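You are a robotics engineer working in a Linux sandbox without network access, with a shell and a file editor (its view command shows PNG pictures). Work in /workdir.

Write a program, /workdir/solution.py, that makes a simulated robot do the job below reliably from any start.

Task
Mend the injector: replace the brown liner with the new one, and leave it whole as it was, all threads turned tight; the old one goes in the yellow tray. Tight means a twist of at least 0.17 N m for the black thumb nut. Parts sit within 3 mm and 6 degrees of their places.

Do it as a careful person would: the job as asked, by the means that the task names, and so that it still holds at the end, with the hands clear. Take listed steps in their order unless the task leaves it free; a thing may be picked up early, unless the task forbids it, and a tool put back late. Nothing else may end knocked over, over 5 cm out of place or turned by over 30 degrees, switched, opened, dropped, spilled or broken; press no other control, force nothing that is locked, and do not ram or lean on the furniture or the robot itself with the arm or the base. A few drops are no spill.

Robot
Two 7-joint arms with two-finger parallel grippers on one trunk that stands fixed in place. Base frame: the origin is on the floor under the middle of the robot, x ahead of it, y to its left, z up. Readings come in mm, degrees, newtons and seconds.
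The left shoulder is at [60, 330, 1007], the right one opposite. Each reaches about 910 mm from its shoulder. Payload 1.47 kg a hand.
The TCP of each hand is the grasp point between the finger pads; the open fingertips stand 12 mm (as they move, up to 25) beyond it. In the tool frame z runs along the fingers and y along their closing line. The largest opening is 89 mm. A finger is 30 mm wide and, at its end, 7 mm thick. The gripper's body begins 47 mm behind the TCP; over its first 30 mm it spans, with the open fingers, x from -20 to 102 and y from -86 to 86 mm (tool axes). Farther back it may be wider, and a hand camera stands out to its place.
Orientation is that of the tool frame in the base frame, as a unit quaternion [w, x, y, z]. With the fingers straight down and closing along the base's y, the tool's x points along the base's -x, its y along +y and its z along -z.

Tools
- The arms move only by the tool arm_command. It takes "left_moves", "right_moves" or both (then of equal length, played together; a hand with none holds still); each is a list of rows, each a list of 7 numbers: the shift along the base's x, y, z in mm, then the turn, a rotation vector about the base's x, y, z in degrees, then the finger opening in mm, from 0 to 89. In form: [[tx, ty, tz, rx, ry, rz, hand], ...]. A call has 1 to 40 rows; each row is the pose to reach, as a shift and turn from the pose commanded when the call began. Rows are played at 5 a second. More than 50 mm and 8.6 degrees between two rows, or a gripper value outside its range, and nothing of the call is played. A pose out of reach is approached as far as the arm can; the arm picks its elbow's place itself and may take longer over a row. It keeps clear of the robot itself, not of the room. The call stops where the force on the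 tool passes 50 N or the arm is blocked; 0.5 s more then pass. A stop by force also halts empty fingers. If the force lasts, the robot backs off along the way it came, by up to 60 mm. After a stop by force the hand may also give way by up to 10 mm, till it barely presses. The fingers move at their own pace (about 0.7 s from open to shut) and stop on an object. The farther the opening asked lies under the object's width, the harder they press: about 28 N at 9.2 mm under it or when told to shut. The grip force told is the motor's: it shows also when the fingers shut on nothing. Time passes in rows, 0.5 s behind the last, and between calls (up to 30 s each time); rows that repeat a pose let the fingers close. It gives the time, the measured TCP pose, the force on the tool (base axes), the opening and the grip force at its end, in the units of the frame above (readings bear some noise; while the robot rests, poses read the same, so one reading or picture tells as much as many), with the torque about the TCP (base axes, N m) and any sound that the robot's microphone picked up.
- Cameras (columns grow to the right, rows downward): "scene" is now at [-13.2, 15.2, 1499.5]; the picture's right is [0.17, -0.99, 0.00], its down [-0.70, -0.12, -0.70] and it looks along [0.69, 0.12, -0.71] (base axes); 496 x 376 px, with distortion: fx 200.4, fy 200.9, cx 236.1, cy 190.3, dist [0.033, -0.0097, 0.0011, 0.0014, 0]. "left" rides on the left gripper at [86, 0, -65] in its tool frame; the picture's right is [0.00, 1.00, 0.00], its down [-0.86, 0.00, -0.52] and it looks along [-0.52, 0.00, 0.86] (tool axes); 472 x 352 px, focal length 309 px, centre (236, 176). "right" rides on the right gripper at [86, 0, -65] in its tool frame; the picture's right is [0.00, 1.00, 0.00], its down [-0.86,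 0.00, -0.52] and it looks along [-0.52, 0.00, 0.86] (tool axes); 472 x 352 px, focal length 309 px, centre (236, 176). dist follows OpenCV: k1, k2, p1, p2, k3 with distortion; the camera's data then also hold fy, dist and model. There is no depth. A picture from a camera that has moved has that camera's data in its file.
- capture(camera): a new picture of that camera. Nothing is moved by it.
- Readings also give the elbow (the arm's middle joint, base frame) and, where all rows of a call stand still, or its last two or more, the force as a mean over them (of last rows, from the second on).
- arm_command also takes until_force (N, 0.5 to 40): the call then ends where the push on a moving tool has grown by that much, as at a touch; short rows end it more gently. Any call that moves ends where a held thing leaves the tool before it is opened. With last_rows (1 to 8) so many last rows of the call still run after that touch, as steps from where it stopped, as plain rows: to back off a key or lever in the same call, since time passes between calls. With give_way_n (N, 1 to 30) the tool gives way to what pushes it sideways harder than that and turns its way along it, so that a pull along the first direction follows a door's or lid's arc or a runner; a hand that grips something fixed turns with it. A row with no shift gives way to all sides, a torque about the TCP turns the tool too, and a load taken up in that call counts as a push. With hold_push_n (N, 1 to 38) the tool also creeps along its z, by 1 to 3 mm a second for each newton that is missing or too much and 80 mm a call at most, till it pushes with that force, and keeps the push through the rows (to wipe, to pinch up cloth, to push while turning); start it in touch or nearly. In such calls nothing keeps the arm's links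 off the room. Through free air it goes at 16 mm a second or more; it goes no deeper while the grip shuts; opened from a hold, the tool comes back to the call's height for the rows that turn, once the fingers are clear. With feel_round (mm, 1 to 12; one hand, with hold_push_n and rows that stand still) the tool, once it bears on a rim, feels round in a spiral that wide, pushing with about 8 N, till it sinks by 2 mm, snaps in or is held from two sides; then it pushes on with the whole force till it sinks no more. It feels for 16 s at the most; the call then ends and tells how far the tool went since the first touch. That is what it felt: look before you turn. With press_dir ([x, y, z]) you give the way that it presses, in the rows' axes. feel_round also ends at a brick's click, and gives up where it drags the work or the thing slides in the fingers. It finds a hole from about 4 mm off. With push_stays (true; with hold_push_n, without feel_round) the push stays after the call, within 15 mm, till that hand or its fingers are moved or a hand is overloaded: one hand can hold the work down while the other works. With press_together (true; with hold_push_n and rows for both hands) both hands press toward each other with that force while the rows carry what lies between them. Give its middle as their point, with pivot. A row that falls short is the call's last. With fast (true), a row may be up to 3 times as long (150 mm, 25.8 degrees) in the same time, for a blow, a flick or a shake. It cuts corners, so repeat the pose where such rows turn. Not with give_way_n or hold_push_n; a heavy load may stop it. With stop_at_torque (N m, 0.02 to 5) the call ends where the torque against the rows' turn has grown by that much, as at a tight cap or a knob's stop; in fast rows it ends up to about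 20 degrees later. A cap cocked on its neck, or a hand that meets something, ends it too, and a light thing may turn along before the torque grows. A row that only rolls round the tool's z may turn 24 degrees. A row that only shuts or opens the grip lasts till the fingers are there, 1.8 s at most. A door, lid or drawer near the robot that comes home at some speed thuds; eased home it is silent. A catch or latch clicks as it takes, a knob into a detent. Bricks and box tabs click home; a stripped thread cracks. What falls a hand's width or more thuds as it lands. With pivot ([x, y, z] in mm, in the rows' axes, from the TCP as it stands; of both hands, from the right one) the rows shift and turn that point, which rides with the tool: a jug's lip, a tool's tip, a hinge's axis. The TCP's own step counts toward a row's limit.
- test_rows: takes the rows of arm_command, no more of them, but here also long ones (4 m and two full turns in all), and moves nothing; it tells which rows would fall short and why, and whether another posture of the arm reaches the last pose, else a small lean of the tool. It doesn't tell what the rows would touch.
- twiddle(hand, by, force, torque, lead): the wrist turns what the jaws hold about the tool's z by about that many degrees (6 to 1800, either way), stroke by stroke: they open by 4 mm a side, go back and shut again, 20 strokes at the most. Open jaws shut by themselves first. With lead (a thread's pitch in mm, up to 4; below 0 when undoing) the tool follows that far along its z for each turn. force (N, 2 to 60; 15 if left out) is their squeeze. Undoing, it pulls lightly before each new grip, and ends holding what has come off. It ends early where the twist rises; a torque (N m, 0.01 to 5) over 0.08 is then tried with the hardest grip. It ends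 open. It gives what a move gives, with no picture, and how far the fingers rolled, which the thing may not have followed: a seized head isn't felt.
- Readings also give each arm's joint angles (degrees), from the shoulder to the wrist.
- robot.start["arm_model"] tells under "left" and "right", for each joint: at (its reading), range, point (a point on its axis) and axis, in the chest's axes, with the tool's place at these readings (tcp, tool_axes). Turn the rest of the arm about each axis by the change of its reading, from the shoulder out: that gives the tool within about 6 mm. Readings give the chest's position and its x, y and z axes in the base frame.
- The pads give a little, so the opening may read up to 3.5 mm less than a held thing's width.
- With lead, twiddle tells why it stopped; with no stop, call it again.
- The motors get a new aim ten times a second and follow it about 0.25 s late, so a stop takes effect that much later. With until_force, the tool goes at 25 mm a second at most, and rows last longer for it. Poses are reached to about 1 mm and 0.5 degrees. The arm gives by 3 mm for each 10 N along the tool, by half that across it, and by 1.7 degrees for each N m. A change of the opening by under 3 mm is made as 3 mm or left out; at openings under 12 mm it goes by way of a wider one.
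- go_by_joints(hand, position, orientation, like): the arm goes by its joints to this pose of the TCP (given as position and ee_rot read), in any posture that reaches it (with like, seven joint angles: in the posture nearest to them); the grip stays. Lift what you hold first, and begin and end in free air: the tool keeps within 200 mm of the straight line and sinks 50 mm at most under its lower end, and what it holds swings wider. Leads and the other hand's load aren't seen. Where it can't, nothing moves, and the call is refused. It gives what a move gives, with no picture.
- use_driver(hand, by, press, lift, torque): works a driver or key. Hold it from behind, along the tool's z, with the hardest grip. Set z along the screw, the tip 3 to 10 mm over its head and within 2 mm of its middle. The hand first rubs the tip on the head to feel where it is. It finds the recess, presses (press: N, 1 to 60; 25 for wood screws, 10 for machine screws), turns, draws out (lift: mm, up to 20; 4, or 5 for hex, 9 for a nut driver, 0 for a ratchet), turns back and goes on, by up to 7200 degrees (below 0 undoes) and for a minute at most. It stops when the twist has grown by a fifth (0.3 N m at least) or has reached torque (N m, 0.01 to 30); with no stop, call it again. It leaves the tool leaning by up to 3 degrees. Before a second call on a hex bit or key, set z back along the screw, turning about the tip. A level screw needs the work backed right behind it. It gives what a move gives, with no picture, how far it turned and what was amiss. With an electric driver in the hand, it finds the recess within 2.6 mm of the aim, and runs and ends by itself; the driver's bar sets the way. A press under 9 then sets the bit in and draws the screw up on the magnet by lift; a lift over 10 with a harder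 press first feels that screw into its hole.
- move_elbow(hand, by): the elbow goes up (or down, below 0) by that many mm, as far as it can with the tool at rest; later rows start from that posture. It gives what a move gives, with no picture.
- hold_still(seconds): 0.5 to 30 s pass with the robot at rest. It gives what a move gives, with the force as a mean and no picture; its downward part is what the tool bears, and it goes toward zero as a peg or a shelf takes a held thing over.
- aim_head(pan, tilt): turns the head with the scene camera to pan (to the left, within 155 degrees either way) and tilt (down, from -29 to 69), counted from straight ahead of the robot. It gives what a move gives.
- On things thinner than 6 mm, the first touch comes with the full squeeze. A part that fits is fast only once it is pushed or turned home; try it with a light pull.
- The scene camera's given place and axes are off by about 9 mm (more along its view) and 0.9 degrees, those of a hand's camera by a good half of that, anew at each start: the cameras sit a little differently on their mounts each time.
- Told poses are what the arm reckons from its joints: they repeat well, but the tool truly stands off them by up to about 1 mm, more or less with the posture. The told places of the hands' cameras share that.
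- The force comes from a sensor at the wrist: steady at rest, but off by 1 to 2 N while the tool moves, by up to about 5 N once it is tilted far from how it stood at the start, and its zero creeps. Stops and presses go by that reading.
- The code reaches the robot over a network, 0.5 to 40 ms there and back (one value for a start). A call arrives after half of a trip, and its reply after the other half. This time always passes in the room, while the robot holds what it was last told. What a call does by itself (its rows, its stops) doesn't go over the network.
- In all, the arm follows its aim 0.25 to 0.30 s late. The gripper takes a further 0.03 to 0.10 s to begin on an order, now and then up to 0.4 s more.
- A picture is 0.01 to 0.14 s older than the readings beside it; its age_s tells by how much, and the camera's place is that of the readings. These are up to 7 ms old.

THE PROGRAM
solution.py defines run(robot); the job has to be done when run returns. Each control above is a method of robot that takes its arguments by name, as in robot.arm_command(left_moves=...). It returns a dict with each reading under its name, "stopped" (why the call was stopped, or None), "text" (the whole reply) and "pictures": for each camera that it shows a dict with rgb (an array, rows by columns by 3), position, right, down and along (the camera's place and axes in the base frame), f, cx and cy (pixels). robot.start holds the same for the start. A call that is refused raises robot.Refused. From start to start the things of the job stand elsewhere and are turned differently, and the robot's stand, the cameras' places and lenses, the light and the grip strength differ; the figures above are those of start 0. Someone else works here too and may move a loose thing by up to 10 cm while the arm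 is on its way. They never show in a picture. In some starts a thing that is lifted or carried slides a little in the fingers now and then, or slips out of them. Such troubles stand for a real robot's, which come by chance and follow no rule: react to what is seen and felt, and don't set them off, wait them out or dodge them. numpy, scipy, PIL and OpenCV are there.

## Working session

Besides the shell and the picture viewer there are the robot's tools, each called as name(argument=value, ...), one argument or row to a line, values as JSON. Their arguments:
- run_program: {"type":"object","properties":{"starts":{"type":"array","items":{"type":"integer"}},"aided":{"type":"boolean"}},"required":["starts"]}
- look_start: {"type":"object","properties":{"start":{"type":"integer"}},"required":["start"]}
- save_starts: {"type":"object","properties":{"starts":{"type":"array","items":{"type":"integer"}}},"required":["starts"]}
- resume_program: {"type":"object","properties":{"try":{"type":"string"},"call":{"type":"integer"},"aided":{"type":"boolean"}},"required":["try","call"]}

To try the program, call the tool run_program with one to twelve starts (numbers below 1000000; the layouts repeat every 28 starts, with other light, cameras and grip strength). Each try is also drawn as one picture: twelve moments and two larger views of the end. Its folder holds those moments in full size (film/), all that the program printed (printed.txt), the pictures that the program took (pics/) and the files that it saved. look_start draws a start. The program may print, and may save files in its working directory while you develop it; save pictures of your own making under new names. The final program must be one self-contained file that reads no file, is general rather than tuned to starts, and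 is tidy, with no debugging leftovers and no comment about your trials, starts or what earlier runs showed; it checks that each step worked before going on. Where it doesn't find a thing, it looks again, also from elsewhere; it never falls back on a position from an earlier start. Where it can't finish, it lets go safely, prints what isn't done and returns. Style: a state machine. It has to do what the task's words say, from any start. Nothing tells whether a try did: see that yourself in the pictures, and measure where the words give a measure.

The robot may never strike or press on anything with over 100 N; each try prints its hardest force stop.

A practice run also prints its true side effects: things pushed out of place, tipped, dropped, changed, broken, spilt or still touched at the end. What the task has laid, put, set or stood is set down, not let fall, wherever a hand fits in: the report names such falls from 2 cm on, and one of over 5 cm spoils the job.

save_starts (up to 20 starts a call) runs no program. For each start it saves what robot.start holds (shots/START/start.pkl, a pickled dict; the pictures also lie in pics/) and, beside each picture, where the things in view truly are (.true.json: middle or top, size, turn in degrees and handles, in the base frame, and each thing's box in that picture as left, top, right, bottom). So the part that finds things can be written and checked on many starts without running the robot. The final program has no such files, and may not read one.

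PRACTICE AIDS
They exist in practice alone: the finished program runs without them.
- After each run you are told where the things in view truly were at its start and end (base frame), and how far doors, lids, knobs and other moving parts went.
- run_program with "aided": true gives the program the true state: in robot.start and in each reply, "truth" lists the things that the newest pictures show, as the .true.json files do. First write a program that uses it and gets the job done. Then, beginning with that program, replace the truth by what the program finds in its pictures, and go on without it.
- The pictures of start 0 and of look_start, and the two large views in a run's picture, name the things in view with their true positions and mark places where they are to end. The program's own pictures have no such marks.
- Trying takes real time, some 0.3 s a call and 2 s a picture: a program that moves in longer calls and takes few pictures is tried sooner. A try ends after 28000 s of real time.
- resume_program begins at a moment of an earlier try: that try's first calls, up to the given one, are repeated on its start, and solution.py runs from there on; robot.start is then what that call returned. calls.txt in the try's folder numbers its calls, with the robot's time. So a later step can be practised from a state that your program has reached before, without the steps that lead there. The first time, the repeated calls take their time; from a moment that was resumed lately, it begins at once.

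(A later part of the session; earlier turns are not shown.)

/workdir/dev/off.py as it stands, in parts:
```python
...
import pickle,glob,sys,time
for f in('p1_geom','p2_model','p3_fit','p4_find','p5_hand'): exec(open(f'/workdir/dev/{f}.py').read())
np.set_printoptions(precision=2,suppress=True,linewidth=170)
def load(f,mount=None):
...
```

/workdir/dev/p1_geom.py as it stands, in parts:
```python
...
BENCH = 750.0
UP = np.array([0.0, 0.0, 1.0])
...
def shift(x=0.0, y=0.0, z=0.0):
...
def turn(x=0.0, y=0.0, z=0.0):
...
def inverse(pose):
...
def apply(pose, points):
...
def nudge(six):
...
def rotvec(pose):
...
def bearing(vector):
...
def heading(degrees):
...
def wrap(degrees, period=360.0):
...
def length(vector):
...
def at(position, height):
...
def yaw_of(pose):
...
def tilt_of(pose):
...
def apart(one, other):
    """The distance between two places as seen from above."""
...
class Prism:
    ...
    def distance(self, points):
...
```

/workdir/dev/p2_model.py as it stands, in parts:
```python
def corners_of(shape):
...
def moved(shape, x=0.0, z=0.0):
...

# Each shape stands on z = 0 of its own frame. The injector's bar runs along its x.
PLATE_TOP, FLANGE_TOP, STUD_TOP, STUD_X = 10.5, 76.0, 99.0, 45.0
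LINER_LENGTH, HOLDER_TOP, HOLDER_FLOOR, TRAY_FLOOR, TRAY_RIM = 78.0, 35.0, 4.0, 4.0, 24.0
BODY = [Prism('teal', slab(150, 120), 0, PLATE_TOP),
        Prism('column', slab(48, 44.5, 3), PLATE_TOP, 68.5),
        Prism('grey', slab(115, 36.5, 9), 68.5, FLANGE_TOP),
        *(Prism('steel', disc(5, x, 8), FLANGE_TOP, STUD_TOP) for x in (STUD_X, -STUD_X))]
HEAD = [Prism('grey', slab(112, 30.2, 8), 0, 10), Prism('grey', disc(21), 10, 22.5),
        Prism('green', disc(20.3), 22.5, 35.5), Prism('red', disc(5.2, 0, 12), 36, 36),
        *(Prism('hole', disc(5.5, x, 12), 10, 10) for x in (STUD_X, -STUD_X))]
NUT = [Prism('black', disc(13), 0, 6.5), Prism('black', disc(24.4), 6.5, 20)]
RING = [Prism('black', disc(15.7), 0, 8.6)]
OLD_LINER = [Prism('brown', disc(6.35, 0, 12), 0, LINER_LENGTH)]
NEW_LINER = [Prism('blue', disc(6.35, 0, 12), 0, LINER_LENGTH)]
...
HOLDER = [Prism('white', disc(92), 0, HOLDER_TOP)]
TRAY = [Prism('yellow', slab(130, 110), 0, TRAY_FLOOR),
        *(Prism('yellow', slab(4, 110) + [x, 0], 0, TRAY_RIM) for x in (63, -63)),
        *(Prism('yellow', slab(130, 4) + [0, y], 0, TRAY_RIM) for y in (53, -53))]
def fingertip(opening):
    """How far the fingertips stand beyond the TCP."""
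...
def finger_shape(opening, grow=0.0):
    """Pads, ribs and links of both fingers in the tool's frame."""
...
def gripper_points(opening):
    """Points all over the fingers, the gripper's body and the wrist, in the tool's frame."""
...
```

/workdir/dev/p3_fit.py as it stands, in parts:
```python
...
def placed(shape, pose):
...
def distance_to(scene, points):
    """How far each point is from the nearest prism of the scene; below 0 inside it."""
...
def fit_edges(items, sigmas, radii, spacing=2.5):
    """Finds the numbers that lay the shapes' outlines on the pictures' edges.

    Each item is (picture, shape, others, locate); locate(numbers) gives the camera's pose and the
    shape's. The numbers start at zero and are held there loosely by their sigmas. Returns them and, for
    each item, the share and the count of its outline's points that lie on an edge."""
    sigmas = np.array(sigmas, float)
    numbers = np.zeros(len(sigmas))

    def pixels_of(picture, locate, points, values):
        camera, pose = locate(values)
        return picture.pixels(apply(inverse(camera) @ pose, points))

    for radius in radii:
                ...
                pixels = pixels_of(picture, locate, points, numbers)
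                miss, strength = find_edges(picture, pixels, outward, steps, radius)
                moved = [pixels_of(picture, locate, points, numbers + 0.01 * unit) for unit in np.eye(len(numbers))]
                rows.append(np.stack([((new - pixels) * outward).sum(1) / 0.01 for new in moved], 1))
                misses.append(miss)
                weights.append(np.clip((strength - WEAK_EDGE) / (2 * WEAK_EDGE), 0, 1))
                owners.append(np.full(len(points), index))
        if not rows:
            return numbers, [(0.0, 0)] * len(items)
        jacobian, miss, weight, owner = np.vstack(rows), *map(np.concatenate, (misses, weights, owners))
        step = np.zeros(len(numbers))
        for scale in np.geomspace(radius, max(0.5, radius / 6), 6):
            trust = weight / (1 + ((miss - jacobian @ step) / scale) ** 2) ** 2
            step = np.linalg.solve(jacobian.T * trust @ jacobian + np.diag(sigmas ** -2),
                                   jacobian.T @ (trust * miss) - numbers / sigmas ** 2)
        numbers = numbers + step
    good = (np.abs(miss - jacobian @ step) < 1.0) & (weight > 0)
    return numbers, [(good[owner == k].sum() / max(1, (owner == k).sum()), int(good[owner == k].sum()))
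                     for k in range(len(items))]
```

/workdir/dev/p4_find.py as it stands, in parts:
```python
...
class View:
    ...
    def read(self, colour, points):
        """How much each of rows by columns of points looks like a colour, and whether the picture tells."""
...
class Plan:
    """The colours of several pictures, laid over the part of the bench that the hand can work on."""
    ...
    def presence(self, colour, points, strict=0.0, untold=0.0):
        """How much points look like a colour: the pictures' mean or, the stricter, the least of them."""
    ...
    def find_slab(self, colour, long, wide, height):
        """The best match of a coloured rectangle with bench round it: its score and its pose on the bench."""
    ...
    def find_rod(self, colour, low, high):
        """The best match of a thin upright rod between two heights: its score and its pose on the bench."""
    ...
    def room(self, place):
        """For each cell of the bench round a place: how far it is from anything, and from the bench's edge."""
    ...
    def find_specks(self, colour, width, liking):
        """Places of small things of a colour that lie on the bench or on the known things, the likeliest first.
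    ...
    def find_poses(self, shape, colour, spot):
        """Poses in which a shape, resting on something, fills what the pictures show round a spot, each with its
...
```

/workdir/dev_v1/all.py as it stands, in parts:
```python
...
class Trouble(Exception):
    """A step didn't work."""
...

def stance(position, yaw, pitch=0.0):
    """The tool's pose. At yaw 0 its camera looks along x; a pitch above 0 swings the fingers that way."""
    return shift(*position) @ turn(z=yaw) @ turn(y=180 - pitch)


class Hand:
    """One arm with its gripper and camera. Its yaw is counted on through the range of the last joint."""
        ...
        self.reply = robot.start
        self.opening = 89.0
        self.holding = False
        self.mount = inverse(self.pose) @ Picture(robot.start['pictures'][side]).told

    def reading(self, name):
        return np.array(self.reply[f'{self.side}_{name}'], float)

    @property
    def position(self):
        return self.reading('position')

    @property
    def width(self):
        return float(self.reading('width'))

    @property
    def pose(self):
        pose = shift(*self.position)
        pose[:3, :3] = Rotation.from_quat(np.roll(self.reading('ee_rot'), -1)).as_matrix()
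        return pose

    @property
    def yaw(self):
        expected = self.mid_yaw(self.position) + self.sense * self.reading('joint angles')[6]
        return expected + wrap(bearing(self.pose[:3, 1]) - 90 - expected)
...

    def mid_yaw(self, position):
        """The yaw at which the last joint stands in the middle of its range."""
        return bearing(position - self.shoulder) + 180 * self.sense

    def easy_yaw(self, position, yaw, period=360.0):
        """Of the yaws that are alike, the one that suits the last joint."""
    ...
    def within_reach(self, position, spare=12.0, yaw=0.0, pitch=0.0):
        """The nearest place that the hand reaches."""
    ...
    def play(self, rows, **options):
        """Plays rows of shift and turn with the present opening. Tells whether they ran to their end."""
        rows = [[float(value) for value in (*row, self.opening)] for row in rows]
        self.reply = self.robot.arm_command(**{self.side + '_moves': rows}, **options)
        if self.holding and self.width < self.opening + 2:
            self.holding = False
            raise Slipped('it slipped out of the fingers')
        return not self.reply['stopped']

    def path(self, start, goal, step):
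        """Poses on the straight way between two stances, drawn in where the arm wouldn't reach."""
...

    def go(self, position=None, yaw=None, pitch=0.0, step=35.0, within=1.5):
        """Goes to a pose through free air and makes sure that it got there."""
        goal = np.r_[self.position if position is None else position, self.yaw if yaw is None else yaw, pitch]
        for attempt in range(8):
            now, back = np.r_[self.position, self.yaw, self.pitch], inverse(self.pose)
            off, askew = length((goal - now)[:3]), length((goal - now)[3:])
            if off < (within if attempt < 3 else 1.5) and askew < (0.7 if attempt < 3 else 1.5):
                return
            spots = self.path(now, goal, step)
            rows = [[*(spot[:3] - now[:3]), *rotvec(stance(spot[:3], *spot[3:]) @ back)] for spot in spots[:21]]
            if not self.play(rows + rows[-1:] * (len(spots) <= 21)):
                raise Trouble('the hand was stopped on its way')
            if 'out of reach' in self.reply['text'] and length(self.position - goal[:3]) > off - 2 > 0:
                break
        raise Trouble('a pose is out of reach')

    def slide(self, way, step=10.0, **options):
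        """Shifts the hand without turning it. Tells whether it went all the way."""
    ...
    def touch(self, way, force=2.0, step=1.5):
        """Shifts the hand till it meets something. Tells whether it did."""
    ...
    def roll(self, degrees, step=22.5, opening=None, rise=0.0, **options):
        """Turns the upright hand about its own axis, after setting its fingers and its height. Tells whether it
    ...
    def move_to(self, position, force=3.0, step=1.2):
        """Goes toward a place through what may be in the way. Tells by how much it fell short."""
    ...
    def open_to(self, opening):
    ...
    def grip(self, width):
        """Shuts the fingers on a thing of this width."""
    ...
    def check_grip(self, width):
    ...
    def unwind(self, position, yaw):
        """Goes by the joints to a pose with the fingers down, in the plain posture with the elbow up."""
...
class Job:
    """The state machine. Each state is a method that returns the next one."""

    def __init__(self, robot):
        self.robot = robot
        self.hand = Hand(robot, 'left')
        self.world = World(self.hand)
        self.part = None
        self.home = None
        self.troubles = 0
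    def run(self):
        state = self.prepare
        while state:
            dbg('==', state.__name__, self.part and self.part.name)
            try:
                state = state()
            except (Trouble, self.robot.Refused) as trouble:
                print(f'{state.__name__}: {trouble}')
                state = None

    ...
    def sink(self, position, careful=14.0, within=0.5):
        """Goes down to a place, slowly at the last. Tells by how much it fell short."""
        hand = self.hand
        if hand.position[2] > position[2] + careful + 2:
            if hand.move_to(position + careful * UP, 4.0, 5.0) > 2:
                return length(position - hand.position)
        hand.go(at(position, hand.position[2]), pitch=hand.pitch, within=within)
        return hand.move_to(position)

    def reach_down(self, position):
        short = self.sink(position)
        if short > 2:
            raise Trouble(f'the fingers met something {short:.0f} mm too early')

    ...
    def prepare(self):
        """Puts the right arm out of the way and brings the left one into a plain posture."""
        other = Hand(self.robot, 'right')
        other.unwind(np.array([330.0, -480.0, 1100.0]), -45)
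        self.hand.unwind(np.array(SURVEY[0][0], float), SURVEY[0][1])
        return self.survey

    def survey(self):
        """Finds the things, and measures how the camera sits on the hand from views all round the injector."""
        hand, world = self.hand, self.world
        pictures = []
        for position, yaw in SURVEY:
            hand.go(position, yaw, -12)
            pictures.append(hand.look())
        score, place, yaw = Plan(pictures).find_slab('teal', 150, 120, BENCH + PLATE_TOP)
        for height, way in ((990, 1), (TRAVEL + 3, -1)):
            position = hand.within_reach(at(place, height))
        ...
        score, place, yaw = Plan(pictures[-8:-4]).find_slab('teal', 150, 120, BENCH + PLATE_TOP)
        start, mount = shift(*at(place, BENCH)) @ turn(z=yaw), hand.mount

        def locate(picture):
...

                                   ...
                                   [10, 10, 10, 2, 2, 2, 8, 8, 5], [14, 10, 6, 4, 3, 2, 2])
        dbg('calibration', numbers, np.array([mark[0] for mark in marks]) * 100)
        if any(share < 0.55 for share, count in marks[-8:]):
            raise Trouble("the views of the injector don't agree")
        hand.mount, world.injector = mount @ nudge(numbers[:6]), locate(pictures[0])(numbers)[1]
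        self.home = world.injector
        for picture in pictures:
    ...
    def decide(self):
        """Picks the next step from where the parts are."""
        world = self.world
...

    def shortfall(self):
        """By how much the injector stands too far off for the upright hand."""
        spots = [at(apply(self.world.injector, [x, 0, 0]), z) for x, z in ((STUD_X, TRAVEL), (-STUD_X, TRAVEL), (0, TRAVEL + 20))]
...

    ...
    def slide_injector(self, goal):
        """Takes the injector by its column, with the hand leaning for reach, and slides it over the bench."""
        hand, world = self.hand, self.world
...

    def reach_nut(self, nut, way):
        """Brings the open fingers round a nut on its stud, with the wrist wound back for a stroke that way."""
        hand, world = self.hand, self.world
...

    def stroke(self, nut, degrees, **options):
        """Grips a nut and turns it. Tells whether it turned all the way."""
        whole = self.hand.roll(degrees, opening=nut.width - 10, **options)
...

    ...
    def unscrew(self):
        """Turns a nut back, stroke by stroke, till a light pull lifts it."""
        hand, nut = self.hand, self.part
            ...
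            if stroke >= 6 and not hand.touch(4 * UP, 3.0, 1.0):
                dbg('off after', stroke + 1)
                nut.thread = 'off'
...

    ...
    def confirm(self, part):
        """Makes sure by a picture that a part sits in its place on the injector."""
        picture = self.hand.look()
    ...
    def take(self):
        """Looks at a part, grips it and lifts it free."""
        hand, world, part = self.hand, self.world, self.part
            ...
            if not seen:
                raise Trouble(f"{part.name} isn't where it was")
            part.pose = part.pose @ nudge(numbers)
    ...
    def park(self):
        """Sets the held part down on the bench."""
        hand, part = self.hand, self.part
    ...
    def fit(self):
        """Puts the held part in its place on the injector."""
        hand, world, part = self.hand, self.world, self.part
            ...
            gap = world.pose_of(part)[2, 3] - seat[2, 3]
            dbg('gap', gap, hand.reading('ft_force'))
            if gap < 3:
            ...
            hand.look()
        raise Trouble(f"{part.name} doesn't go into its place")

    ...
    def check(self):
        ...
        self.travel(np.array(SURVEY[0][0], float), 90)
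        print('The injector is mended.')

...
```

```bash
cd /workdir/dev; python3 - <<'E'
s=open('p5_hand.py').read()
s=s.replace('''        if self.holding and self.width < self.opening + 2:
''','''        if self.holding and (self.width < self.opening + 2 or 'left the tool' in (self.reply['stopped'] or '')):
''')
s=s.replace('''    def go(self, position''','''    def rows_to(self, spots):
        back = inverse(self.pose)
        return [[*(spot[:3] - self.position), *rotvec(stance(spot[:3], *spot[3:]) @ back)] for spot in spots]

    def can_reach(self, position, yaw, pitch, height):
        """Asks whether the arm can go over to a place at the given height, and down to it."""
        now, over = (np.r_[self.within_reach(at(spot, height), 3, *angles), angles]
                     for spot, angles in ((self.position, (self.yaw, self.pitch)), (position, (yaw, pitch))))
        spots = self.path(now, over, 35.0)
        rows = self.rows_to([*spots[::len(spots) // 30 + 1], over, np.r_[position, yaw, pitch]])
        reply = self.robot.test_rows(**{self.side + '_moves': [[*map(float, row), self.opening] for row in rows]})
        dbg('test', position, yaw - self.mid_yaw(position), pitch, reply['text'][:300])
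        return 'short' not in reply['text']

    def go(self, position''')
s=s.replace('''            now, back = np.r_[self.position, self.yaw, self.pitch], inverse(self.pose)
''','''            now = np.r_[self.position, self.yaw, self.pitch]
''')
s=s.replace('''            rows = [[*(spot[:3] - now[:3]), *rotvec(stance(spot[:3], *spot[3:]) @ back)] for spot in spots[:21]]
''','''            rows = self.rows_to(spots[:21])
''')
s=s.replace('''    def mid_yaw(self, position):''','''    @property
    def twist(self):
        return float(self.reading('ft_torque')[2])

    @property
    def contorted(self):
        joints = self.reading('joint angles')
        return abs(joints[2]) > 60 or abs(joints[4]) > 60 or joints[5] < 15

    def mid_yaw(self, position):''')
open('p5_hand.py','w').write(s)
E
cat > p6_world.py <<'E'


# ---------------------------------------------------------------- what is where

THREAD_LENGTH = 5.0
HOVER, LOOKOUT = BENCH + 152.0, BENCH + 240.0


class Part:
    """A loose part. Its place is 'injector', 'holder', 'bench' (standing), 'astray', 'hand', 'tray' or 'lost'.
    Its pose is in the tool's frame while it is held, else in the base frame."""

    def __init__(self, name, shape, width, span, floor, seat, rim):
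        self.name, self.shape, self.colour = name, shape, shape[-1 if shape is not HEAD else 2].colour
        self.width = width      # its diameter where it is gripped
        self.span = span        # the stretch of its axis where it is gripped
        self.floor = floor      # how far over its foot the fingertips stay
        self.seat = seat        # its pose in the injector's frame
        self.rim = rim          # the height in that frame at which it stands when it misses its hole or pin
        self.opening = width + (9.5 if shape is NUT else 14)
        self.reversible = len(shape) == 1
        self.place, self.pose = 'injector', None
        self.thread = 'on' if shape is NUT else None      # then 'off', 'snug' and 'tight'
        self.lean = 0.0         # the hand's pitch for putting it down
        self.square = True      # whether it sits in the fingers well enough to be fitted

    def turned_over(self, pose):
        return pose @ shift(z=self.shape[0].high) @ turn(x=180)


class World:
    """What the robot knows about the things on the bench."""

    def __init__(self, hand):
        self.hand = hand
        self.nuts = [Part(f'the {name} thumb nut', NUT, 24.4, (6.5, 20), 5.0, shift(x, 0, 86), STUD_TOP)
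                     for name, x in (('first', STUD_X), ('second', -STUD_X))]
        self.head = Part('the head', HEAD, 21.0, (10, 35), 12.0, shift(z=FLANGE_TOP), STUD_TOP)
        self.ring = Part('the seal ring', RING, 15.7, (0, 8.6), 1.8, shift(z=FLANGE_TOP), 16 + LINER_LENGTH)
        self.old, self.new = (Part(name, shape, 6.35, (52, LINER_LENGTH), 63.0, shift(z=16), FLANGE_TOP)
                              for name, shape in (('the brown liner', OLD_LINER), ('the new liner', NEW_LINER)))
        self.new.place = 'holder'
        self.parts = [*self.nuts, self.head, self.ring, self.old, self.new]
        self.injector = self.holder = self.tray = None
        self.room = self.margin = None
        self.back = np.inf      # where the clutter at the back of the bench begins

    def first(self, *places):
        return next((part for part in self.parts if part.place in places), None)

    def seat_of(self, part):
        return part.seat @ shift(z=THREAD_LENGTH if part.thread == 'off' else 0.0)

    def pose_of(self, part):
        if part.place == 'injector':
            return self.injector @ self.seat_of(part)
        return self.hand.pose @ part.pose if part.place == 'hand' else part.pose

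    def lose(self, part):
        part.pose, part.place = self.pose_of(part), 'lost'

    def set_holder(self, pose):
        self.holder, self.new.pose, self.new.place = pose, pose @ shift(z=HOLDER_FLOOR), 'holder'

    def set_bench(self, plan):
        self.room, self.margin = plan.room(self.injector[:3, 3])
        bare = self.room[:, np.abs(Plan.YS - self.injector[1, 3]) < 300] > 0
        self.back = float(np.percentile((bare * Plan.XS[:, None]).max(0)[bare.any(0)], 10))

    def assembly(self):
        """The shape of the injector with the parts that are on it."""
        shape = list(BODY)
        for part in self.parts:
            if part.place == 'injector':
                shape += moved(part.shape, *self.seat_of(part)[[0, 2], 3])
        return shape

    def scene(self, *without):
        """All known prisms with their poses, but for those of the given parts and shapes."""
        things = [(BODY, self.injector), (HOLDER, self.holder), (TRAY, self.tray)]
        things = [(shape, pose) for shape, pose in things if not any(shape is thing for thing in without)]
        things += [(part.shape, self.pose_of(part)) for part in self.parts if part not in without and part.place not in ('lost', 'tray')]
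        return [item for shape, pose in things if pose is not None for item in placed(shape, pose)]

    def clearance(self, points, part):
        """How far points are from the clutter at the back and from all known things but one part."""
        behind = self.back + 0.5 * (points[:, 2] - BENCH) - points[:, 0]
        return float(min(behind.min(), distance_to(self.scene(part), points).min()))

    def cruising_height(self, pitch):
        """The height at which the hand and its load pass over everything, on the way to this pitch."""
        held = self.first('hand')
        top = max(apply(pose, prism.corners())[:, 2].max() for prism, pose in self.scene(held))
        points = corners_of(finger_shape(20))
        if held:
            points = np.vstack([points, apply(held.pose, corners_of(held.shape))])
        hang = max(-apply(stance([0, 0, 0], 0, angle), points)[:, 2].min() for angle in np.linspace(self.hand.pitch, pitch, 6))
        return max(HOVER, top + 14 + hang)

    def sight(self, name, shape, start, others, pictures):
        """The pose of a thing that stands on the bench about where it stood."""
        items = [(picture, shape, others, lambda n, picture=picture: (picture.pose, start @ shift(*n[:2]) @ turn(z=n[2])))
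                 for picture in pictures]
        numbers, marks = fit_edges(items, [8, 8, 6], (8, 5, 3, 2, 2))
        share, count = pooled(marks)
        dbg(name, numbers, share, count)
        if share < 0.6 or count < 40:
            raise Trouble(f"{name} isn't where it was")
        return start @ shift(*numbers[:2]) @ turn(z=numbers[2])

    def sight_injector(self, *pictures):
        others = self.scene(BODY, *(part for part in self.parts if part.place == 'injector'))
        self.injector = self.sight('the injector', self.assembly(), self.injector, others, pictures)

    def sight_tray(self, *pictures):
        self.tray = self.sight('the tray', TRAY, self.tray, self.scene(TRAY), pictures)

    def sight_part(self, part, pictures, start, sigmas, radii=(10, 6, 4, 3, 2), frame=None):
        """Fits a part's outline to pictures, shifting and turning it in the given frame or its own. Gives its pose,
        and the share of its outline that was seen."""
        frame = start if frame is None else frame
        others = self.scene(part)

        def pose(numbers):
            return frame @ nudge(numbers) @ inverse(frame) @ start

        items = [(picture, part.shape, others, lambda n, picture=picture: (picture.pose, pose(n))) for picture in pictures]
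        numbers, marks = fit_edges(items, np.maximum(sigmas, 1e-3), radii, spacing=1.5)
        share, count = pooled(marks)
        dbg(part.name, part.place, numbers, share, count)
        return pose(numbers), share * (count >= 6)

    def is_seated(self, part, pictures):
        """Whether pictures show a part in its place on the injector."""
        seat = self.injector @ self.seat_of(part)
        pose, share = self.sight_part(part, pictures, seat, [0.5, 0.5, 4, 0, 0, 0], (6, 4, 3, 2))
        return share > 0.5 and apart(pose[:3, 3], seat[:3, 3]) < 2 and -7 < pose[2, 3] - seat[2, 3] < (7 if part.thread == 'on' else 3)

    def find_again(self, pictures):
        """Notes where pictures show the injector, the tray and the holder, if they have been moved."""
        plan = Plan(pictures)
        for name, found in (('injector', plan.find_slab('teal', 150, 120, PLATE_TOP)), ('tray', plan.find_slab('yellow', 130, 110, 18))):
            (score, pose), known = found, getattr(self, name)
            twisted = wrap(yaw_of(pose) - yaw_of(known), 180)
            dbg('again', name, score, pose[:3, 3] - known[:3, 3], twisted)
            if score > 0.7 and (apart(pose[:3, 3], known[:3, 3]) > 5 or abs(twisted) > 5):
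                setattr(self, name, shift(*pose[:3, 3]) @ turn(z=yaw_of(known) + twisted))
        score, pose = plan.find_rod('blue', 40, 78)
        dbg('again', 'rod', score, pose[:3, 3])
        if self.new.place in ('holder', 'lost') and score > 0.5 and apart(pose[:3, 3], self.injector[:3, 3]) > 80:
            self.set_holder(pose)

    def identify(self, part, pictures, spot):
        """Finds how a part lies near a spot. Tells whether it is there."""
        plan = Plan(pictures, self.scene(part))
        liking = -np.linalg.norm(Plan.GRID - at(spot, 0), axis=2) / 100
        spot = next(plan.find_specks(part.colour, part.width, liking), spot)
        fits = [self.sight_part(part, pictures, pose, [3, 3, 2, 6, 6, 6], (5, 3, 2, 2))
                for _, pose in plan.find_poses(part.shape, part.colour, spot)[:6]]
        pose, share = max(fits, key=lambda fit: fit[1])
        if share < 0.6:
            return False
        if part.reversible and pose[2, 2] < 0:
            pose = part.turned_over(pose)
        part.pose, part.place = pose, 'astray'
        return True
E
python3 - <<'E'
s=open('/workdir/dev/p3_fit.py').read()
s+='''

def pooled(marks):
    """The share and the count of points on an edge, over all pictures of a fit."""
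    count, total = np.sum(marks, 0)
    return count / max(total, 1), int(count)
'''
s=s.replace("each item, the share and the count of its outline's points that lie on an edge.","each item, how many of its outline's points lie on an edge, and how many were tried.")
s=s.replace("return numbers, [(0.0, 0)] * len(items)","return numbers, [(0, 0)] * len(items)")
s=s.replace('''    return numbers, [(good[owner == k].sum() / max(1, (owner == k).sum()), int(good[owner == k].sum()))
                     for k in range(len(items))]''','''    return numbers, [(good[owner == k].sum(), (owner == k).sum()) for k in range(len(items))]''')
open('/workdir/dev/p3_fit.py','w').write(s)
E
cat > p7_plan.py <<'E'


# ---------------------------------------------------------------- where to grip and where to put down

LEAST_PITCH, MOST_PITCH, TRAY_PITCH = -60.0, 35.0, -45.0
DROP = 13.0     # how far over its resting place a small part may be let go, where the fingers can't get lower


class Planner:
    """Chooses the hand's poses. A choice is (merit, position, yaw, pitch, ...)."""

    def __init__(self, hand, world):
        self.hand, self.world = hand, world

    def yaws(self, spot, first, spacing):
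        """Yaws that the last joint allows at a spot."""
        middle = self.hand.mid_yaw(spot)
        offsets = wrap(first - middle + np.arange(0, 360, spacing))
        return middle + offsets[np.abs(offsets) < 160]

    def best(self, choices, part, ask=True):
        """The best of the choices that the arm reaches and at which the hand comes down clear of everything."""
        points, rated = gripper_points(part.opening), []
        for merit, position, yaw, pitch, *rest in sorted(choices, key=lambda choice: -choice[0]):
            if len(rated) > 3 and merit + 35 < rated[3][0]:
                break
            slack = self.hand.slack(stance(position + 35 * UP, yaw, pitch))
            if slack > 3:
                hand = apply(stance(position, yaw, pitch), points)
                clear = [self.world.clearance(hand + rise * UP, part) for rise in (0, 12, 35, 60)]
                if min(clear) > 0.2:
                    rated.append((merit + 0.5 * min(slack, 25) + 1.5 * min(*clear[1:], 15), position, yaw, pitch, *rest))
                    rated.sort(key=lambda choice: -choice[0])
        for choice in rated[:12]:
            if not ask or not choice[3] or self.hand.can_reach(*choice[1:4], self.world.cruising_height(choice[3])):
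                dbg('choice', *choice) if ask else None
                return choice[1:]
        return None

    def grasp(self, part, pose, plain, ask=True):
        """How to grip a part so as to turn it upright or, failing that, nearer to it: the position, yaw and pitch,
        the pitch for putting it down, and whether it then stands."""
        choices = []
        for pose in [pose, part.turned_over(pose)] if part.reversible and not plain else [pose]:
            spot, axis = pose[:3, 3], pose[:3, 2]
            level = 15 < tilt_of(pose) < 165
            for yaw in self.yaws(spot, bearing(axis), 180) if level else self.yaws(spot, yaw_of(pose), 15 if plain else 30):
                slant = float(np.degrees(np.arctan2(axis @ heading(yaw), axis[2])))
                for pitch, lean, merit in self.swings(part, slant, plain):
                    stands = abs(slant - lean + pitch) < 1
                    merit += self.liking(part, pose, yaw) - 0.03 * abs(yaw - self.hand.yaw)
                    for hold, position in self.finger_places(part, pose, yaw, pitch, lean, stands):
                        choices.append((merit + hold, position, yaw, pitch, lean, stands))
        return self.best(choices, part, ask)

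    def swings(self, part, slant, plain):
        """Pitches for gripping and for putting down a part whose axis slants so, and their merit."""
        for pitch in (0.0, -20.0, -40.0, 30.0) if plain else (0.0, -15.0, -30.0, -45.0, -55.0, LEAST_PITCH, 15.0, 30.0, MOST_PITCH):
            if part is self.world.old:
                yield pitch, TRAY_PITCH, -0.6 * abs(wrap(slant + pitch - TRAY_PITCH - 90, 180)) - 0.2 * abs(pitch)
                continue
            swings = [(slant, 120)] + [(0.0, 0)] * (abs(slant) > 15) + [(wrap(slant + way), 60) for way in (90, -90) if abs(slant) > 97]
            for swing, merit in swings:
                if LEAST_PITCH - 2 <= pitch + swing <= MOST_PITCH + 2:
                    yield pitch, pitch + swing, merit - 0.12 * (abs(pitch) + abs(pitch + swing)) - 25 * bool(pitch)

    def liking(self, part, pose, yaw):
        """The camera is to look along the injector's bar, and the head is to go back the way round that it was."""
        injector = self.world.injector
        usual = self.hand.easy_yaw(injector[:3, 3], yaw_of(injector), 180) - yaw_of(injector)
        if part is self.world.head or part is self.world.ring and part.place == 'injector':
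            off = yaw - yaw_of(pose) - usual
            return 25.0 * (abs(wrap(off, 180)) < 5) + 10.0 * (abs(wrap(off)) < 5)
        return 0.0

    def finger_places(self, part, pose, yaw, pitch, lean, stands):
        """Positions of the TCP at which the pads cover much of the part's axis, and their merit. The fingers' corners
        stay over what the part rests on, now and when it is put down."""
        across, _, along = stance([0, 0, 0], yaw, pitch)[:3, :3].T
        down = (stance([0, 0, 0], yaw, pitch) @ inverse(stance([0, 0, 0], yaw, lean)))[:3, :3] @ -UP
        axis = apply(pose, np.outer(np.arange(part.span[0] + 0.5, part.span[1]), UP))
        aside, ahead = (values.ravel() for values in np.meshgrid(np.arange(-20, 20.1, 1.0), np.arange(-4, 22, 0.5)))
        tips = axis.mean(0) + np.outer(aside, across) + np.outer(ahead, along)
        corners = tips[:, None] + np.outer([15, -15], across)
        offsets = axis - axis.mean(0)
        covered = ((np.abs(offsets @ across - aside[:, None]) < 14.5) & (offsets @ along < ahead[:, None])).sum(1)
        body = apply(pose, corners_of(part.shape))
        drop = np.maximum((corners @ down).max(1) - (body @ down).max() + (part.floor if stands else 1.0), 0)
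        allowed = (covered >= 4) & ((drop <= DROP) | (part is self.world.old))
        if part is self.world.head or part.place == 'injector':
            allowed &= apply(inverse(pose), corners)[..., 2].min(1) >= part.floor - 0.01
        merit = 2 * np.minimum(covered, 8) + 0.3 * covered - 0.8 * drop * (part is not self.world.old) - 0.15 * np.abs(aside)
        ground = body[:, 2].min() + min(1.8, part.width / 12)
        for height in [ground] + [BENCH + PLATE_TOP + 1] * (part.place == 'astray' and ground < BENCH + PLATE_TOP):
            rating = np.where(allowed & (corners[..., 2].min(1) >= height - 0.01), merit, -np.inf)
            if np.isfinite(rating.max()):
                yield float(rating.max()), tips[rating.argmax()] - fingertip(part.width) * along

    def rest(self, part, yaw, pitch, height):
        """For the TCP over the origin: its height when the held part or a finger touches a level at the given height,
        and the part's corners then."""
        tool = stance([0, 0, 0], yaw, pitch)
        body = apply(tool @ part.pose, corners_of(part.shape))
        rise = height - min(body[:, 2].min(), apply(tool, corners_of(finger_shape(part.width)))[:, 2].min())
        return rise, body + rise * UP

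    def parking(self, part):
        """The position, yaw and pitch for setting the held part down on bare bench, well away from its edges."""
        hand, world = self.hand, self.world
        cells = Plan.GRID[::5, ::5].reshape(-1, 3)
        cells = cells[world.room[Plan.cells(cells)] > 32]
        reach = np.linalg.norm(cells - at(hand.shoulder, 0), axis=1)
        cost = np.linalg.norm(cells - at(world.injector[:3, 3], 0), axis=1) + np.maximum(reach - 600, 0) * 0.6
        cost += np.maximum(130 - world.margin[Plan.cells(cells)], 0) * 1.5 + 1e4 * (reach > 690)
        choices, places = [], 0
        for cell in cells[np.argsort(cost)[:600]]:
            count = len(choices)
            for yaw in self.yaws(cell, hand.mid_yaw(cell), 22.5):
                rise, body = self.rest(part, yaw, part.lean, BENCH)
                position = at(cell - body.mean(0), rise)
                body = np.linspace(body, body.mean(0), 4).reshape(-1, 3) + at(position, 0)
                if world.room[Plan.cells(body)].min() > 16 and world.clearance(body, part) > 32:
                    pose = stance(position, yaw, part.lean) @ part.pose
                    if tilt_of(pose) < 15 or self.can_stand_up(part, pose):
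                        choices.append((-0.03 * abs(yaw - hand.yaw) - 0.05 * abs(yaw - hand.mid_yaw(cell)) - places, position, yaw, part.lean))
            places += len(choices) > count
            choice = self.best(choices, part) if places >= 6 else None
            if choice:
                return choice
            if places >= 6:
                choices, places = [], 0
        raise Trouble('there is no free place on the bench')

    def can_stand_up(self, part, pose):
        """Whether a part that lay so would have its top toward the shoulder, where the leaning hand gets at it."""
        toward = heading(bearing(self.hand.shoulder - pose[:3, 3])) @ pose[:3, 2]
        return part.reversible and abs(toward) > 0.3 or 0.3 < toward < 0.9 or tilt_of(pose) > 150

    def discarding(self, part):
        """The position, yaw and pitch for laying the held liner in the tray, as nearly level as may be."""
        middle, choices = self.world.tray[:3, 3], []
        for pitch in (TRAY_PITCH, -30.0, -15.0, 0.0):
            for yaw in self.hand.mid_yaw(middle) + np.arange(-60, 61, 15):
                rise, body = self.rest(part, yaw, pitch, BENCH + TRAY_FLOOR + 1)
                position = at(middle - 0.7 * body.mean(0), rise)
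                choices.append((BENCH - body[:, 2].mean() - 0.02 * abs(yaw - self.hand.mid_yaw(middle)), position, yaw, pitch))
        return self.best(choices, part)

    def fitting_yaw(self, part):
        """The yaw for fitting the held part: with the camera along the bar if the hand is upright."""
        hand, world = self.hand, self.world
        seat = world.injector @ world.seat_of(part)
        if not part.lean:
            twisted = yaw_of(stance([0, 0, 0], 0) @ part.pose) if part is world.head else 0.0
            return hand.easy_yaw(seat[:3, 3], yaw_of(seat) - twisted, 180)
        choices = []
        for yaw in self.yaws(seat[:3, 3], yaw_of(seat), 15):
            position = seat[:3, 3] + 65 * UP - (stance([0, 0, 0], yaw, part.lean) @ part.pose)[:3, 3]
            hand_at_seat = apply(stance(position - (65 - DROP) * UP, yaw, part.lean), gripper_points(part.opening))
            choices.append((2 * min(world.clearance(hand_at_seat + 10 * UP, part), 12), position, yaw, part.lean))
        choice = self.best(choices, part)
        if not choice:
            raise Trouble(f'the hand has no way to fit {part.name}')
        return choice[1]
E
cat > p8_job.py <<'E'


# ---------------------------------------------------------------- the job

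STROKE, SNUG, TIGHT = 270.0, 0.12, 0.17
SURVEY = [((430, 330, 1080), 45), ((470, 160, 1080), 15), ((480, -30, 1080), -10)]
MOST_TROUBLES = 25


class Job:
    """The state machine. Each state is a method that returns the next one."""

    def __init__(self, robot):
        self.robot = robot
        self.hand = Hand(robot, 'left')
        self.world = World(self.hand)
        self.planner = Planner(self.hand, self.world)
        self.part = None            # the part that is being worked on
        self.focus = None           # where the hand was at the last trouble
        self.pulled = np.zeros(3)   # how far the robot has slid the injector
        self.troubles = 0

    def run(self, state):
        while state:
            dbg('==', state.__name__, self.part and self.part.name, self)
            try:
                state = state()
            except (Trouble, self.robot.Refused) as trouble:
                print(f'{state.__name__}: {trouble}')
                self.troubles += 1
                self.focus = self.hand.position
                if state == self.give_up:
                    state = self.report
                elif self.troubles > MOST_TROUBLES or isinstance(trouble, Hopeless):
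                    state = self.give_up
                else:
                    state = self.recover

    # ---- moves that several states share

    def rise(self, pitch=None):
        """Takes the hand up over everything."""
        hand = self.hand
        height = self.world.cruising_height(hand.pitch if pitch is None else pitch)
        if hand.position[2] < height - 2:
            hand.go(hand.within_reach(at(hand.position, height), 3, hand.yaw, hand.pitch), pitch=hand.pitch)
        return height

    def travel(self, position, yaw, pitch=0.0):
        """Goes over everything to above a place, or as near to it as the arm reaches."""
        height = max(self.rise(pitch), position[2])
        self.hand.go(self.hand.within_reach(at(position, height), 3, yaw, pitch), yaw, pitch)

    def look_round(self, place, height, count=4):
        """Pictures from over a place, with the hand rolled on between them."""
        hand = self.hand
        spot = hand.within_reach([min(place[0], self.world.back + 0.5 * (height - BENCH) - 140), place[1], height])
        way = 1 if hand.yaw - hand.mid_yaw(hand.position) < 0 else -1
        self.travel(spot, hand.mid_yaw(spot) - way * (180 - 180 / count))
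        pictures = [hand.look()]
        for _ in range(count - 1):
            hand.roll(way * 360 / count)
            pictures.append(hand.look())
        return pictures

    def sink(self, position, careful=14.0, within=0.6):
        """Goes down to a place, slowly at the last. Tells by how much it fell short."""
        hand = self.hand
        if hand.position[2] > position[2] + careful + 2:
            if hand.move_to(position + careful * UP, 4.0, 5.0) > 2:
                return length(position - hand.position)
        hand.go(at(position, hand.position[2]), pitch=hand.pitch, within=within)
        return hand.move_to(position)

    def reach_down(self, position):
        short = self.sink(position)
        if short > 2:
            raise Trouble(f'the fingers met something {short:.0f} mm too early')

    def lift(self, height):
        if self.hand.move_to(self.hand.position + height * UP, 6.0, 2.5) > 2:
            raise Trouble(f"{self.part.name} doesn't come free")

    def let_go(self, part, place):
        part.pose, part.place = self.world.pose_of(part), place
        self.hand.open_to(part.opening)

    def confirm(self, part):
        """Makes sure by a picture that a part sits in its place on the injector."""
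        self.rise()
        picture = self.hand.look()
        self.world.sight_injector(picture)
        if not self.world.is_seated(part, [picture]):
            raise Trouble(f"{part.name} isn't seen in its place")

    # ---- finding the things

    def prepare(self):
        """Puts the right arm out of the way and brings the left one into a plain posture."""
        other = Hand(self.robot, 'right')
        other.unwind(np.array([330.0, -480.0, 1100.0]), -45)
        self.hand.unwind(np.array(SURVEY[0][0], float), SURVEY[0][1])
        return self.survey

    def survey(self):
        """Finds the things, and measures how the camera sits on the hand from views all round the injector."""
        hand, world = self.hand, self.world
        pictures = []
        for position, yaw in SURVEY:
            hand.go(np.add(position, [15 * (self.troubles % 3), 40 * (self.troubles % 4), 0]), yaw, -12)
            pictures.append(hand.look())
        score, start = Plan(pictures).find_slab('teal', 150, 120, PLATE_TOP)
        dbg('slab', score)
        if score < 0.5:
            raise Trouble("the injector isn't seen")
        world.injector = start
        for height in (LOOKOUT, HOVER + 3):
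            position = hand.within_reach(at(start[:3, 3], height))
            hand.go(position, hand.mid_yaw(position) + np.sign(hand.yaw - hand.mid_yaw(position)) * 135)
            pictures += self.look_round(position, height)
        start, mount = Plan(pictures[-8:-4]).find_slab('teal', 150, 120, PLATE_TOP)[1], hand.mount

        def locate(picture):
            return lambda n: (picture.tool @ mount @ nudge(n[:6]), start @ shift(*n[6:8]) @ turn(z=n[8]))

        numbers, marks = fit_edges([(picture, world.assembly(), [], locate(picture)) for picture in pictures],
                                   [10, 10, 10, 2, 2, 2, 8, 8, 5], [14, 10, 6, 4, 3, 2, 2])
        dbg('calibration', numbers, np.array([good / max(tried, 1) for good, tried in marks]) * 100)
        if any(good <= 0.55 * tried for good, tried in marks[-8:]):
            raise Trouble("the views of the injector don't agree")
        hand.mount, world.injector = mount @ nudge(numbers[:6]), locate(pictures[0])(numbers)[1]
        for picture in pictures:
            picture.pose = picture.tool @ hand.mount
        plan = Plan(pictures)
        (tray_score, tray), (rod_score, holder) = plan.find_slab('yellow', 130, 110, 18), plan.find_rod('blue', 40, 78)
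        dbg('injector', world.injector[:3, 3], yaw_of(world.injector), 'tray', tray_score, tray[:3, 3], 'holder', rod_score, holder[:3, 3])
        if tray_score < 0.5 or rod_score < 0.2:
            raise Trouble("the tray or the new liner isn't seen")
        world.tray = tray
        world.set_holder(holder)
        world.set_bench(plan)
        return self.decide

    def recover(self):
        """After a trouble: lets go of what isn't held properly, and takes the hand up."""
        hand, world = self.hand, self.world
        if world.room is None:
            hand.go(at(hand.position, max(hand.position[2], LOOKOUT)), within=30)
            return self.prepare
        if not hand.holding and self.part:
            world.lose(self.part)
            hand.open_to(max(self.part.opening, hand.width + 4))
        self.rise()
        return self.search

    def search(self):
        """Looks the bench over for things that have been moved and for a lost part, from one place after another."""
        hand, world = self.hand, self.world
        self.part = part = world.first('hand') or world.first('lost')
        middle = world.injector[:3, 3]
        places = [self.focus, middle, *(middle + [x, y, 0] for x in (-60, 90) for y in (-220, 220, 420))]
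        tried = []
        for place in places:
            if not hand.holding:
                hand.open_to(80)
                self.travel(at(hand.position, LOOKOUT), hand.yaw)
                if hand.contorted:
                    hand.unwind(hand.position, hand.mid_yaw(hand.position))
            pictures = self.look_round(place, HOVER if hand.holding else LOOKOUT)
            world.find_again(pictures)
            if not part or part.place != 'lost':
                return self.decide
            liking = -np.linalg.norm(Plan.GRID - at(self.focus, 0), axis=2) / 1000 - 10.0 * (world.margin < 2)
            specks = Plan(pictures, world.scene(part)).find_specks(part.colour, part.width, liking)
            for spot, _ in zip(specks, range(3)):
                if world.margin[Plan.cells(spot)] >= 2 and all(apart(spot, other) > 15 for other in tried):
                    tried.append(spot)
                    if self.inspect(part, spot):
                        return self.decide
        raise Hopeless(f"{part.name} can't be found")

    def inspect(self, part, spot):
        """Looks closely at a spot where a lost part may be. Tells whether it is there."""
        world = self.world
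        pictures = self.look_round(spot, max(HOVER, spot[2] + 70))
        if apart(spot, world.injector[:3, 3]) < 90:
            world.sight_injector(*pictures)
            if world.is_seated(part, pictures):
                part.place = 'injector'
                return True
        if not world.identify(part, pictures, spot):
            return False
        middle = apply(part.pose, corners_of(part.shape).mean(0))
        if part is world.old and TRAY[0].distance(apply(inverse(world.tray), at(middle, BENCH + 2))) < 0 and middle[2] < BENCH + 12:
            part.place = 'tray'
        elif part is not world.old and tilt_of(part.pose) < 6 and abs(part.pose[2, 3] - BENCH) < 2.5:
            part.pose, part.place = shift(*at(part.pose[:3, 3], BENCH)) @ turn(z=yaw_of(part.pose)), 'bench'
        dbg('found', part.name, part.place, middle, tilt_of(part.pose), bearing(part.pose[:3, 2]))
        return True

    # ---- choosing the next step

    def decide(self):
        """Picks the next step from where the parts are."""
        world = self.world
        self.part = world.first('hand') or world.first('lost') or world.first('astray') or self.next_part()
        part = self.part
        if not part:
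            return self.finish
        if part.place == 'hand':
            return self.discard if part is world.old else self.fit if part.square and part is self.next_part() else self.park
        if part.place == 'lost':
            self.focus = part.pose[:3, 3]
            return self.search
        if part.place != 'astray' and self.shortfall() > 0:
            self.part = None
            return self.pull_nearer
        if part.place == 'injector' and part.thread:
            return self.unscrew if world.old.place == 'injector' else self.tighten if part.thread == 'snug' else self.screw
        return self.take

    def next_part(self):
        """The part whose turn it is: outermost first till the old liner is out, then innermost first."""
        world = self.world
        if world.old.place == 'injector':
            return world.first('injector')
        waiting = [part for part in (world.new, world.ring, world.head, *world.nuts) if part.place != 'injector' or part.thread in ('on', 'off')]
        return next(iter(waiting + [nut for nut in world.nuts if nut.thread != 'tight']), None)

    # ---- sliding the injector

    def shortfall(self):
        """By how much the injector stands too far off for the upright hand."""
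        spots = [at(apply(self.world.injector, [x, 0, 0]), z) for x, z in ((STUD_X, HOVER), (-STUD_X, HOVER), (0, HOVER + 25))]
        return 6.0 - min(self.hand.slack(stance(spot, 0)) for spot in spots)

    def pull_nearer(self):
        self.slide_injector(-(self.shortfall() + 10) * heading(bearing(self.world.injector[:3, 3] - self.hand.shoulder)))
        return self.decide

    def slide_injector(self, way):
        """Takes the injector by its column, with the hand leaning for reach, and slides it over the bench."""
        hand, world = self.hand, self.world
        hand.open_to(62)
        for _ in range(2):
            middle = world.injector[:3, 3]
            yaw = hand.mid_yaw(middle) + wrap(yaw_of(world.injector) - hand.mid_yaw(middle), 180)
            self.travel(middle, yaw, -25)
            world.sight_injector(hand.look())
        self.reach_down(at(world.injector[:3, 3] + 10 * heading(yaw), BENCH + 83))
        hand.grip(44.5)
        before = hand.position
        try:
            hand.slide(way, 4.0)
        finally:
            self.pulled += at(hand.position - before, 0)
            world.injector = shift(*at(hand.position - before, 0)) @ world.injector
            hand.open_to(62)
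        self.rise()
        world.sight_injector(hand.look())

    # ---- the nuts

    def reach_nut(self, nut, way):
        """Brings the open fingers round a nut on its stud, with the wrist wound back for a stroke that way."""
        hand, world = self.hand, self.world
        hand.open_to(nut.opening)
        spot = world.pose_of(nut)[:3, 3]
        self.travel(spot, hand.mid_yaw(spot) - way * STROKE / 2)
        world.sight_injector(hand.look())
        height = BENCH + nut.seat[2, 3] + 8.5 + fingertip(nut.width)
        self.reach_down(at(world.pose_of(nut)[:3, 3], height))
        return height

    def stroke(self, nut, degrees, **options):
        """Grips a nut and turns it. Tells whether it turned all the way."""
        whole = self.hand.roll(degrees, opening=nut.width - 10, **options)
        self.hand.check_grip(nut.width)
        self.hand.holding = False
        return whole

    def wind_back(self, nut, way, height):
        hand = self.hand
        hand.roll(hand.mid_yaw(hand.position) - way * STROKE / 2 - hand.yaw, opening=nut.opening, rise=height - hand.position[2])

    def unscrew(self):
        """Turns a nut back, stroke by stroke, till a light pull lifts it."""
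        hand, world, nut = self.hand, self.world, self.part
        height = self.reach_nut(nut, 1)
        for stroke in range(14):
            self.stroke(nut, STROKE)
            if not hand.touch(4 * UP, 3.0, 1.0):
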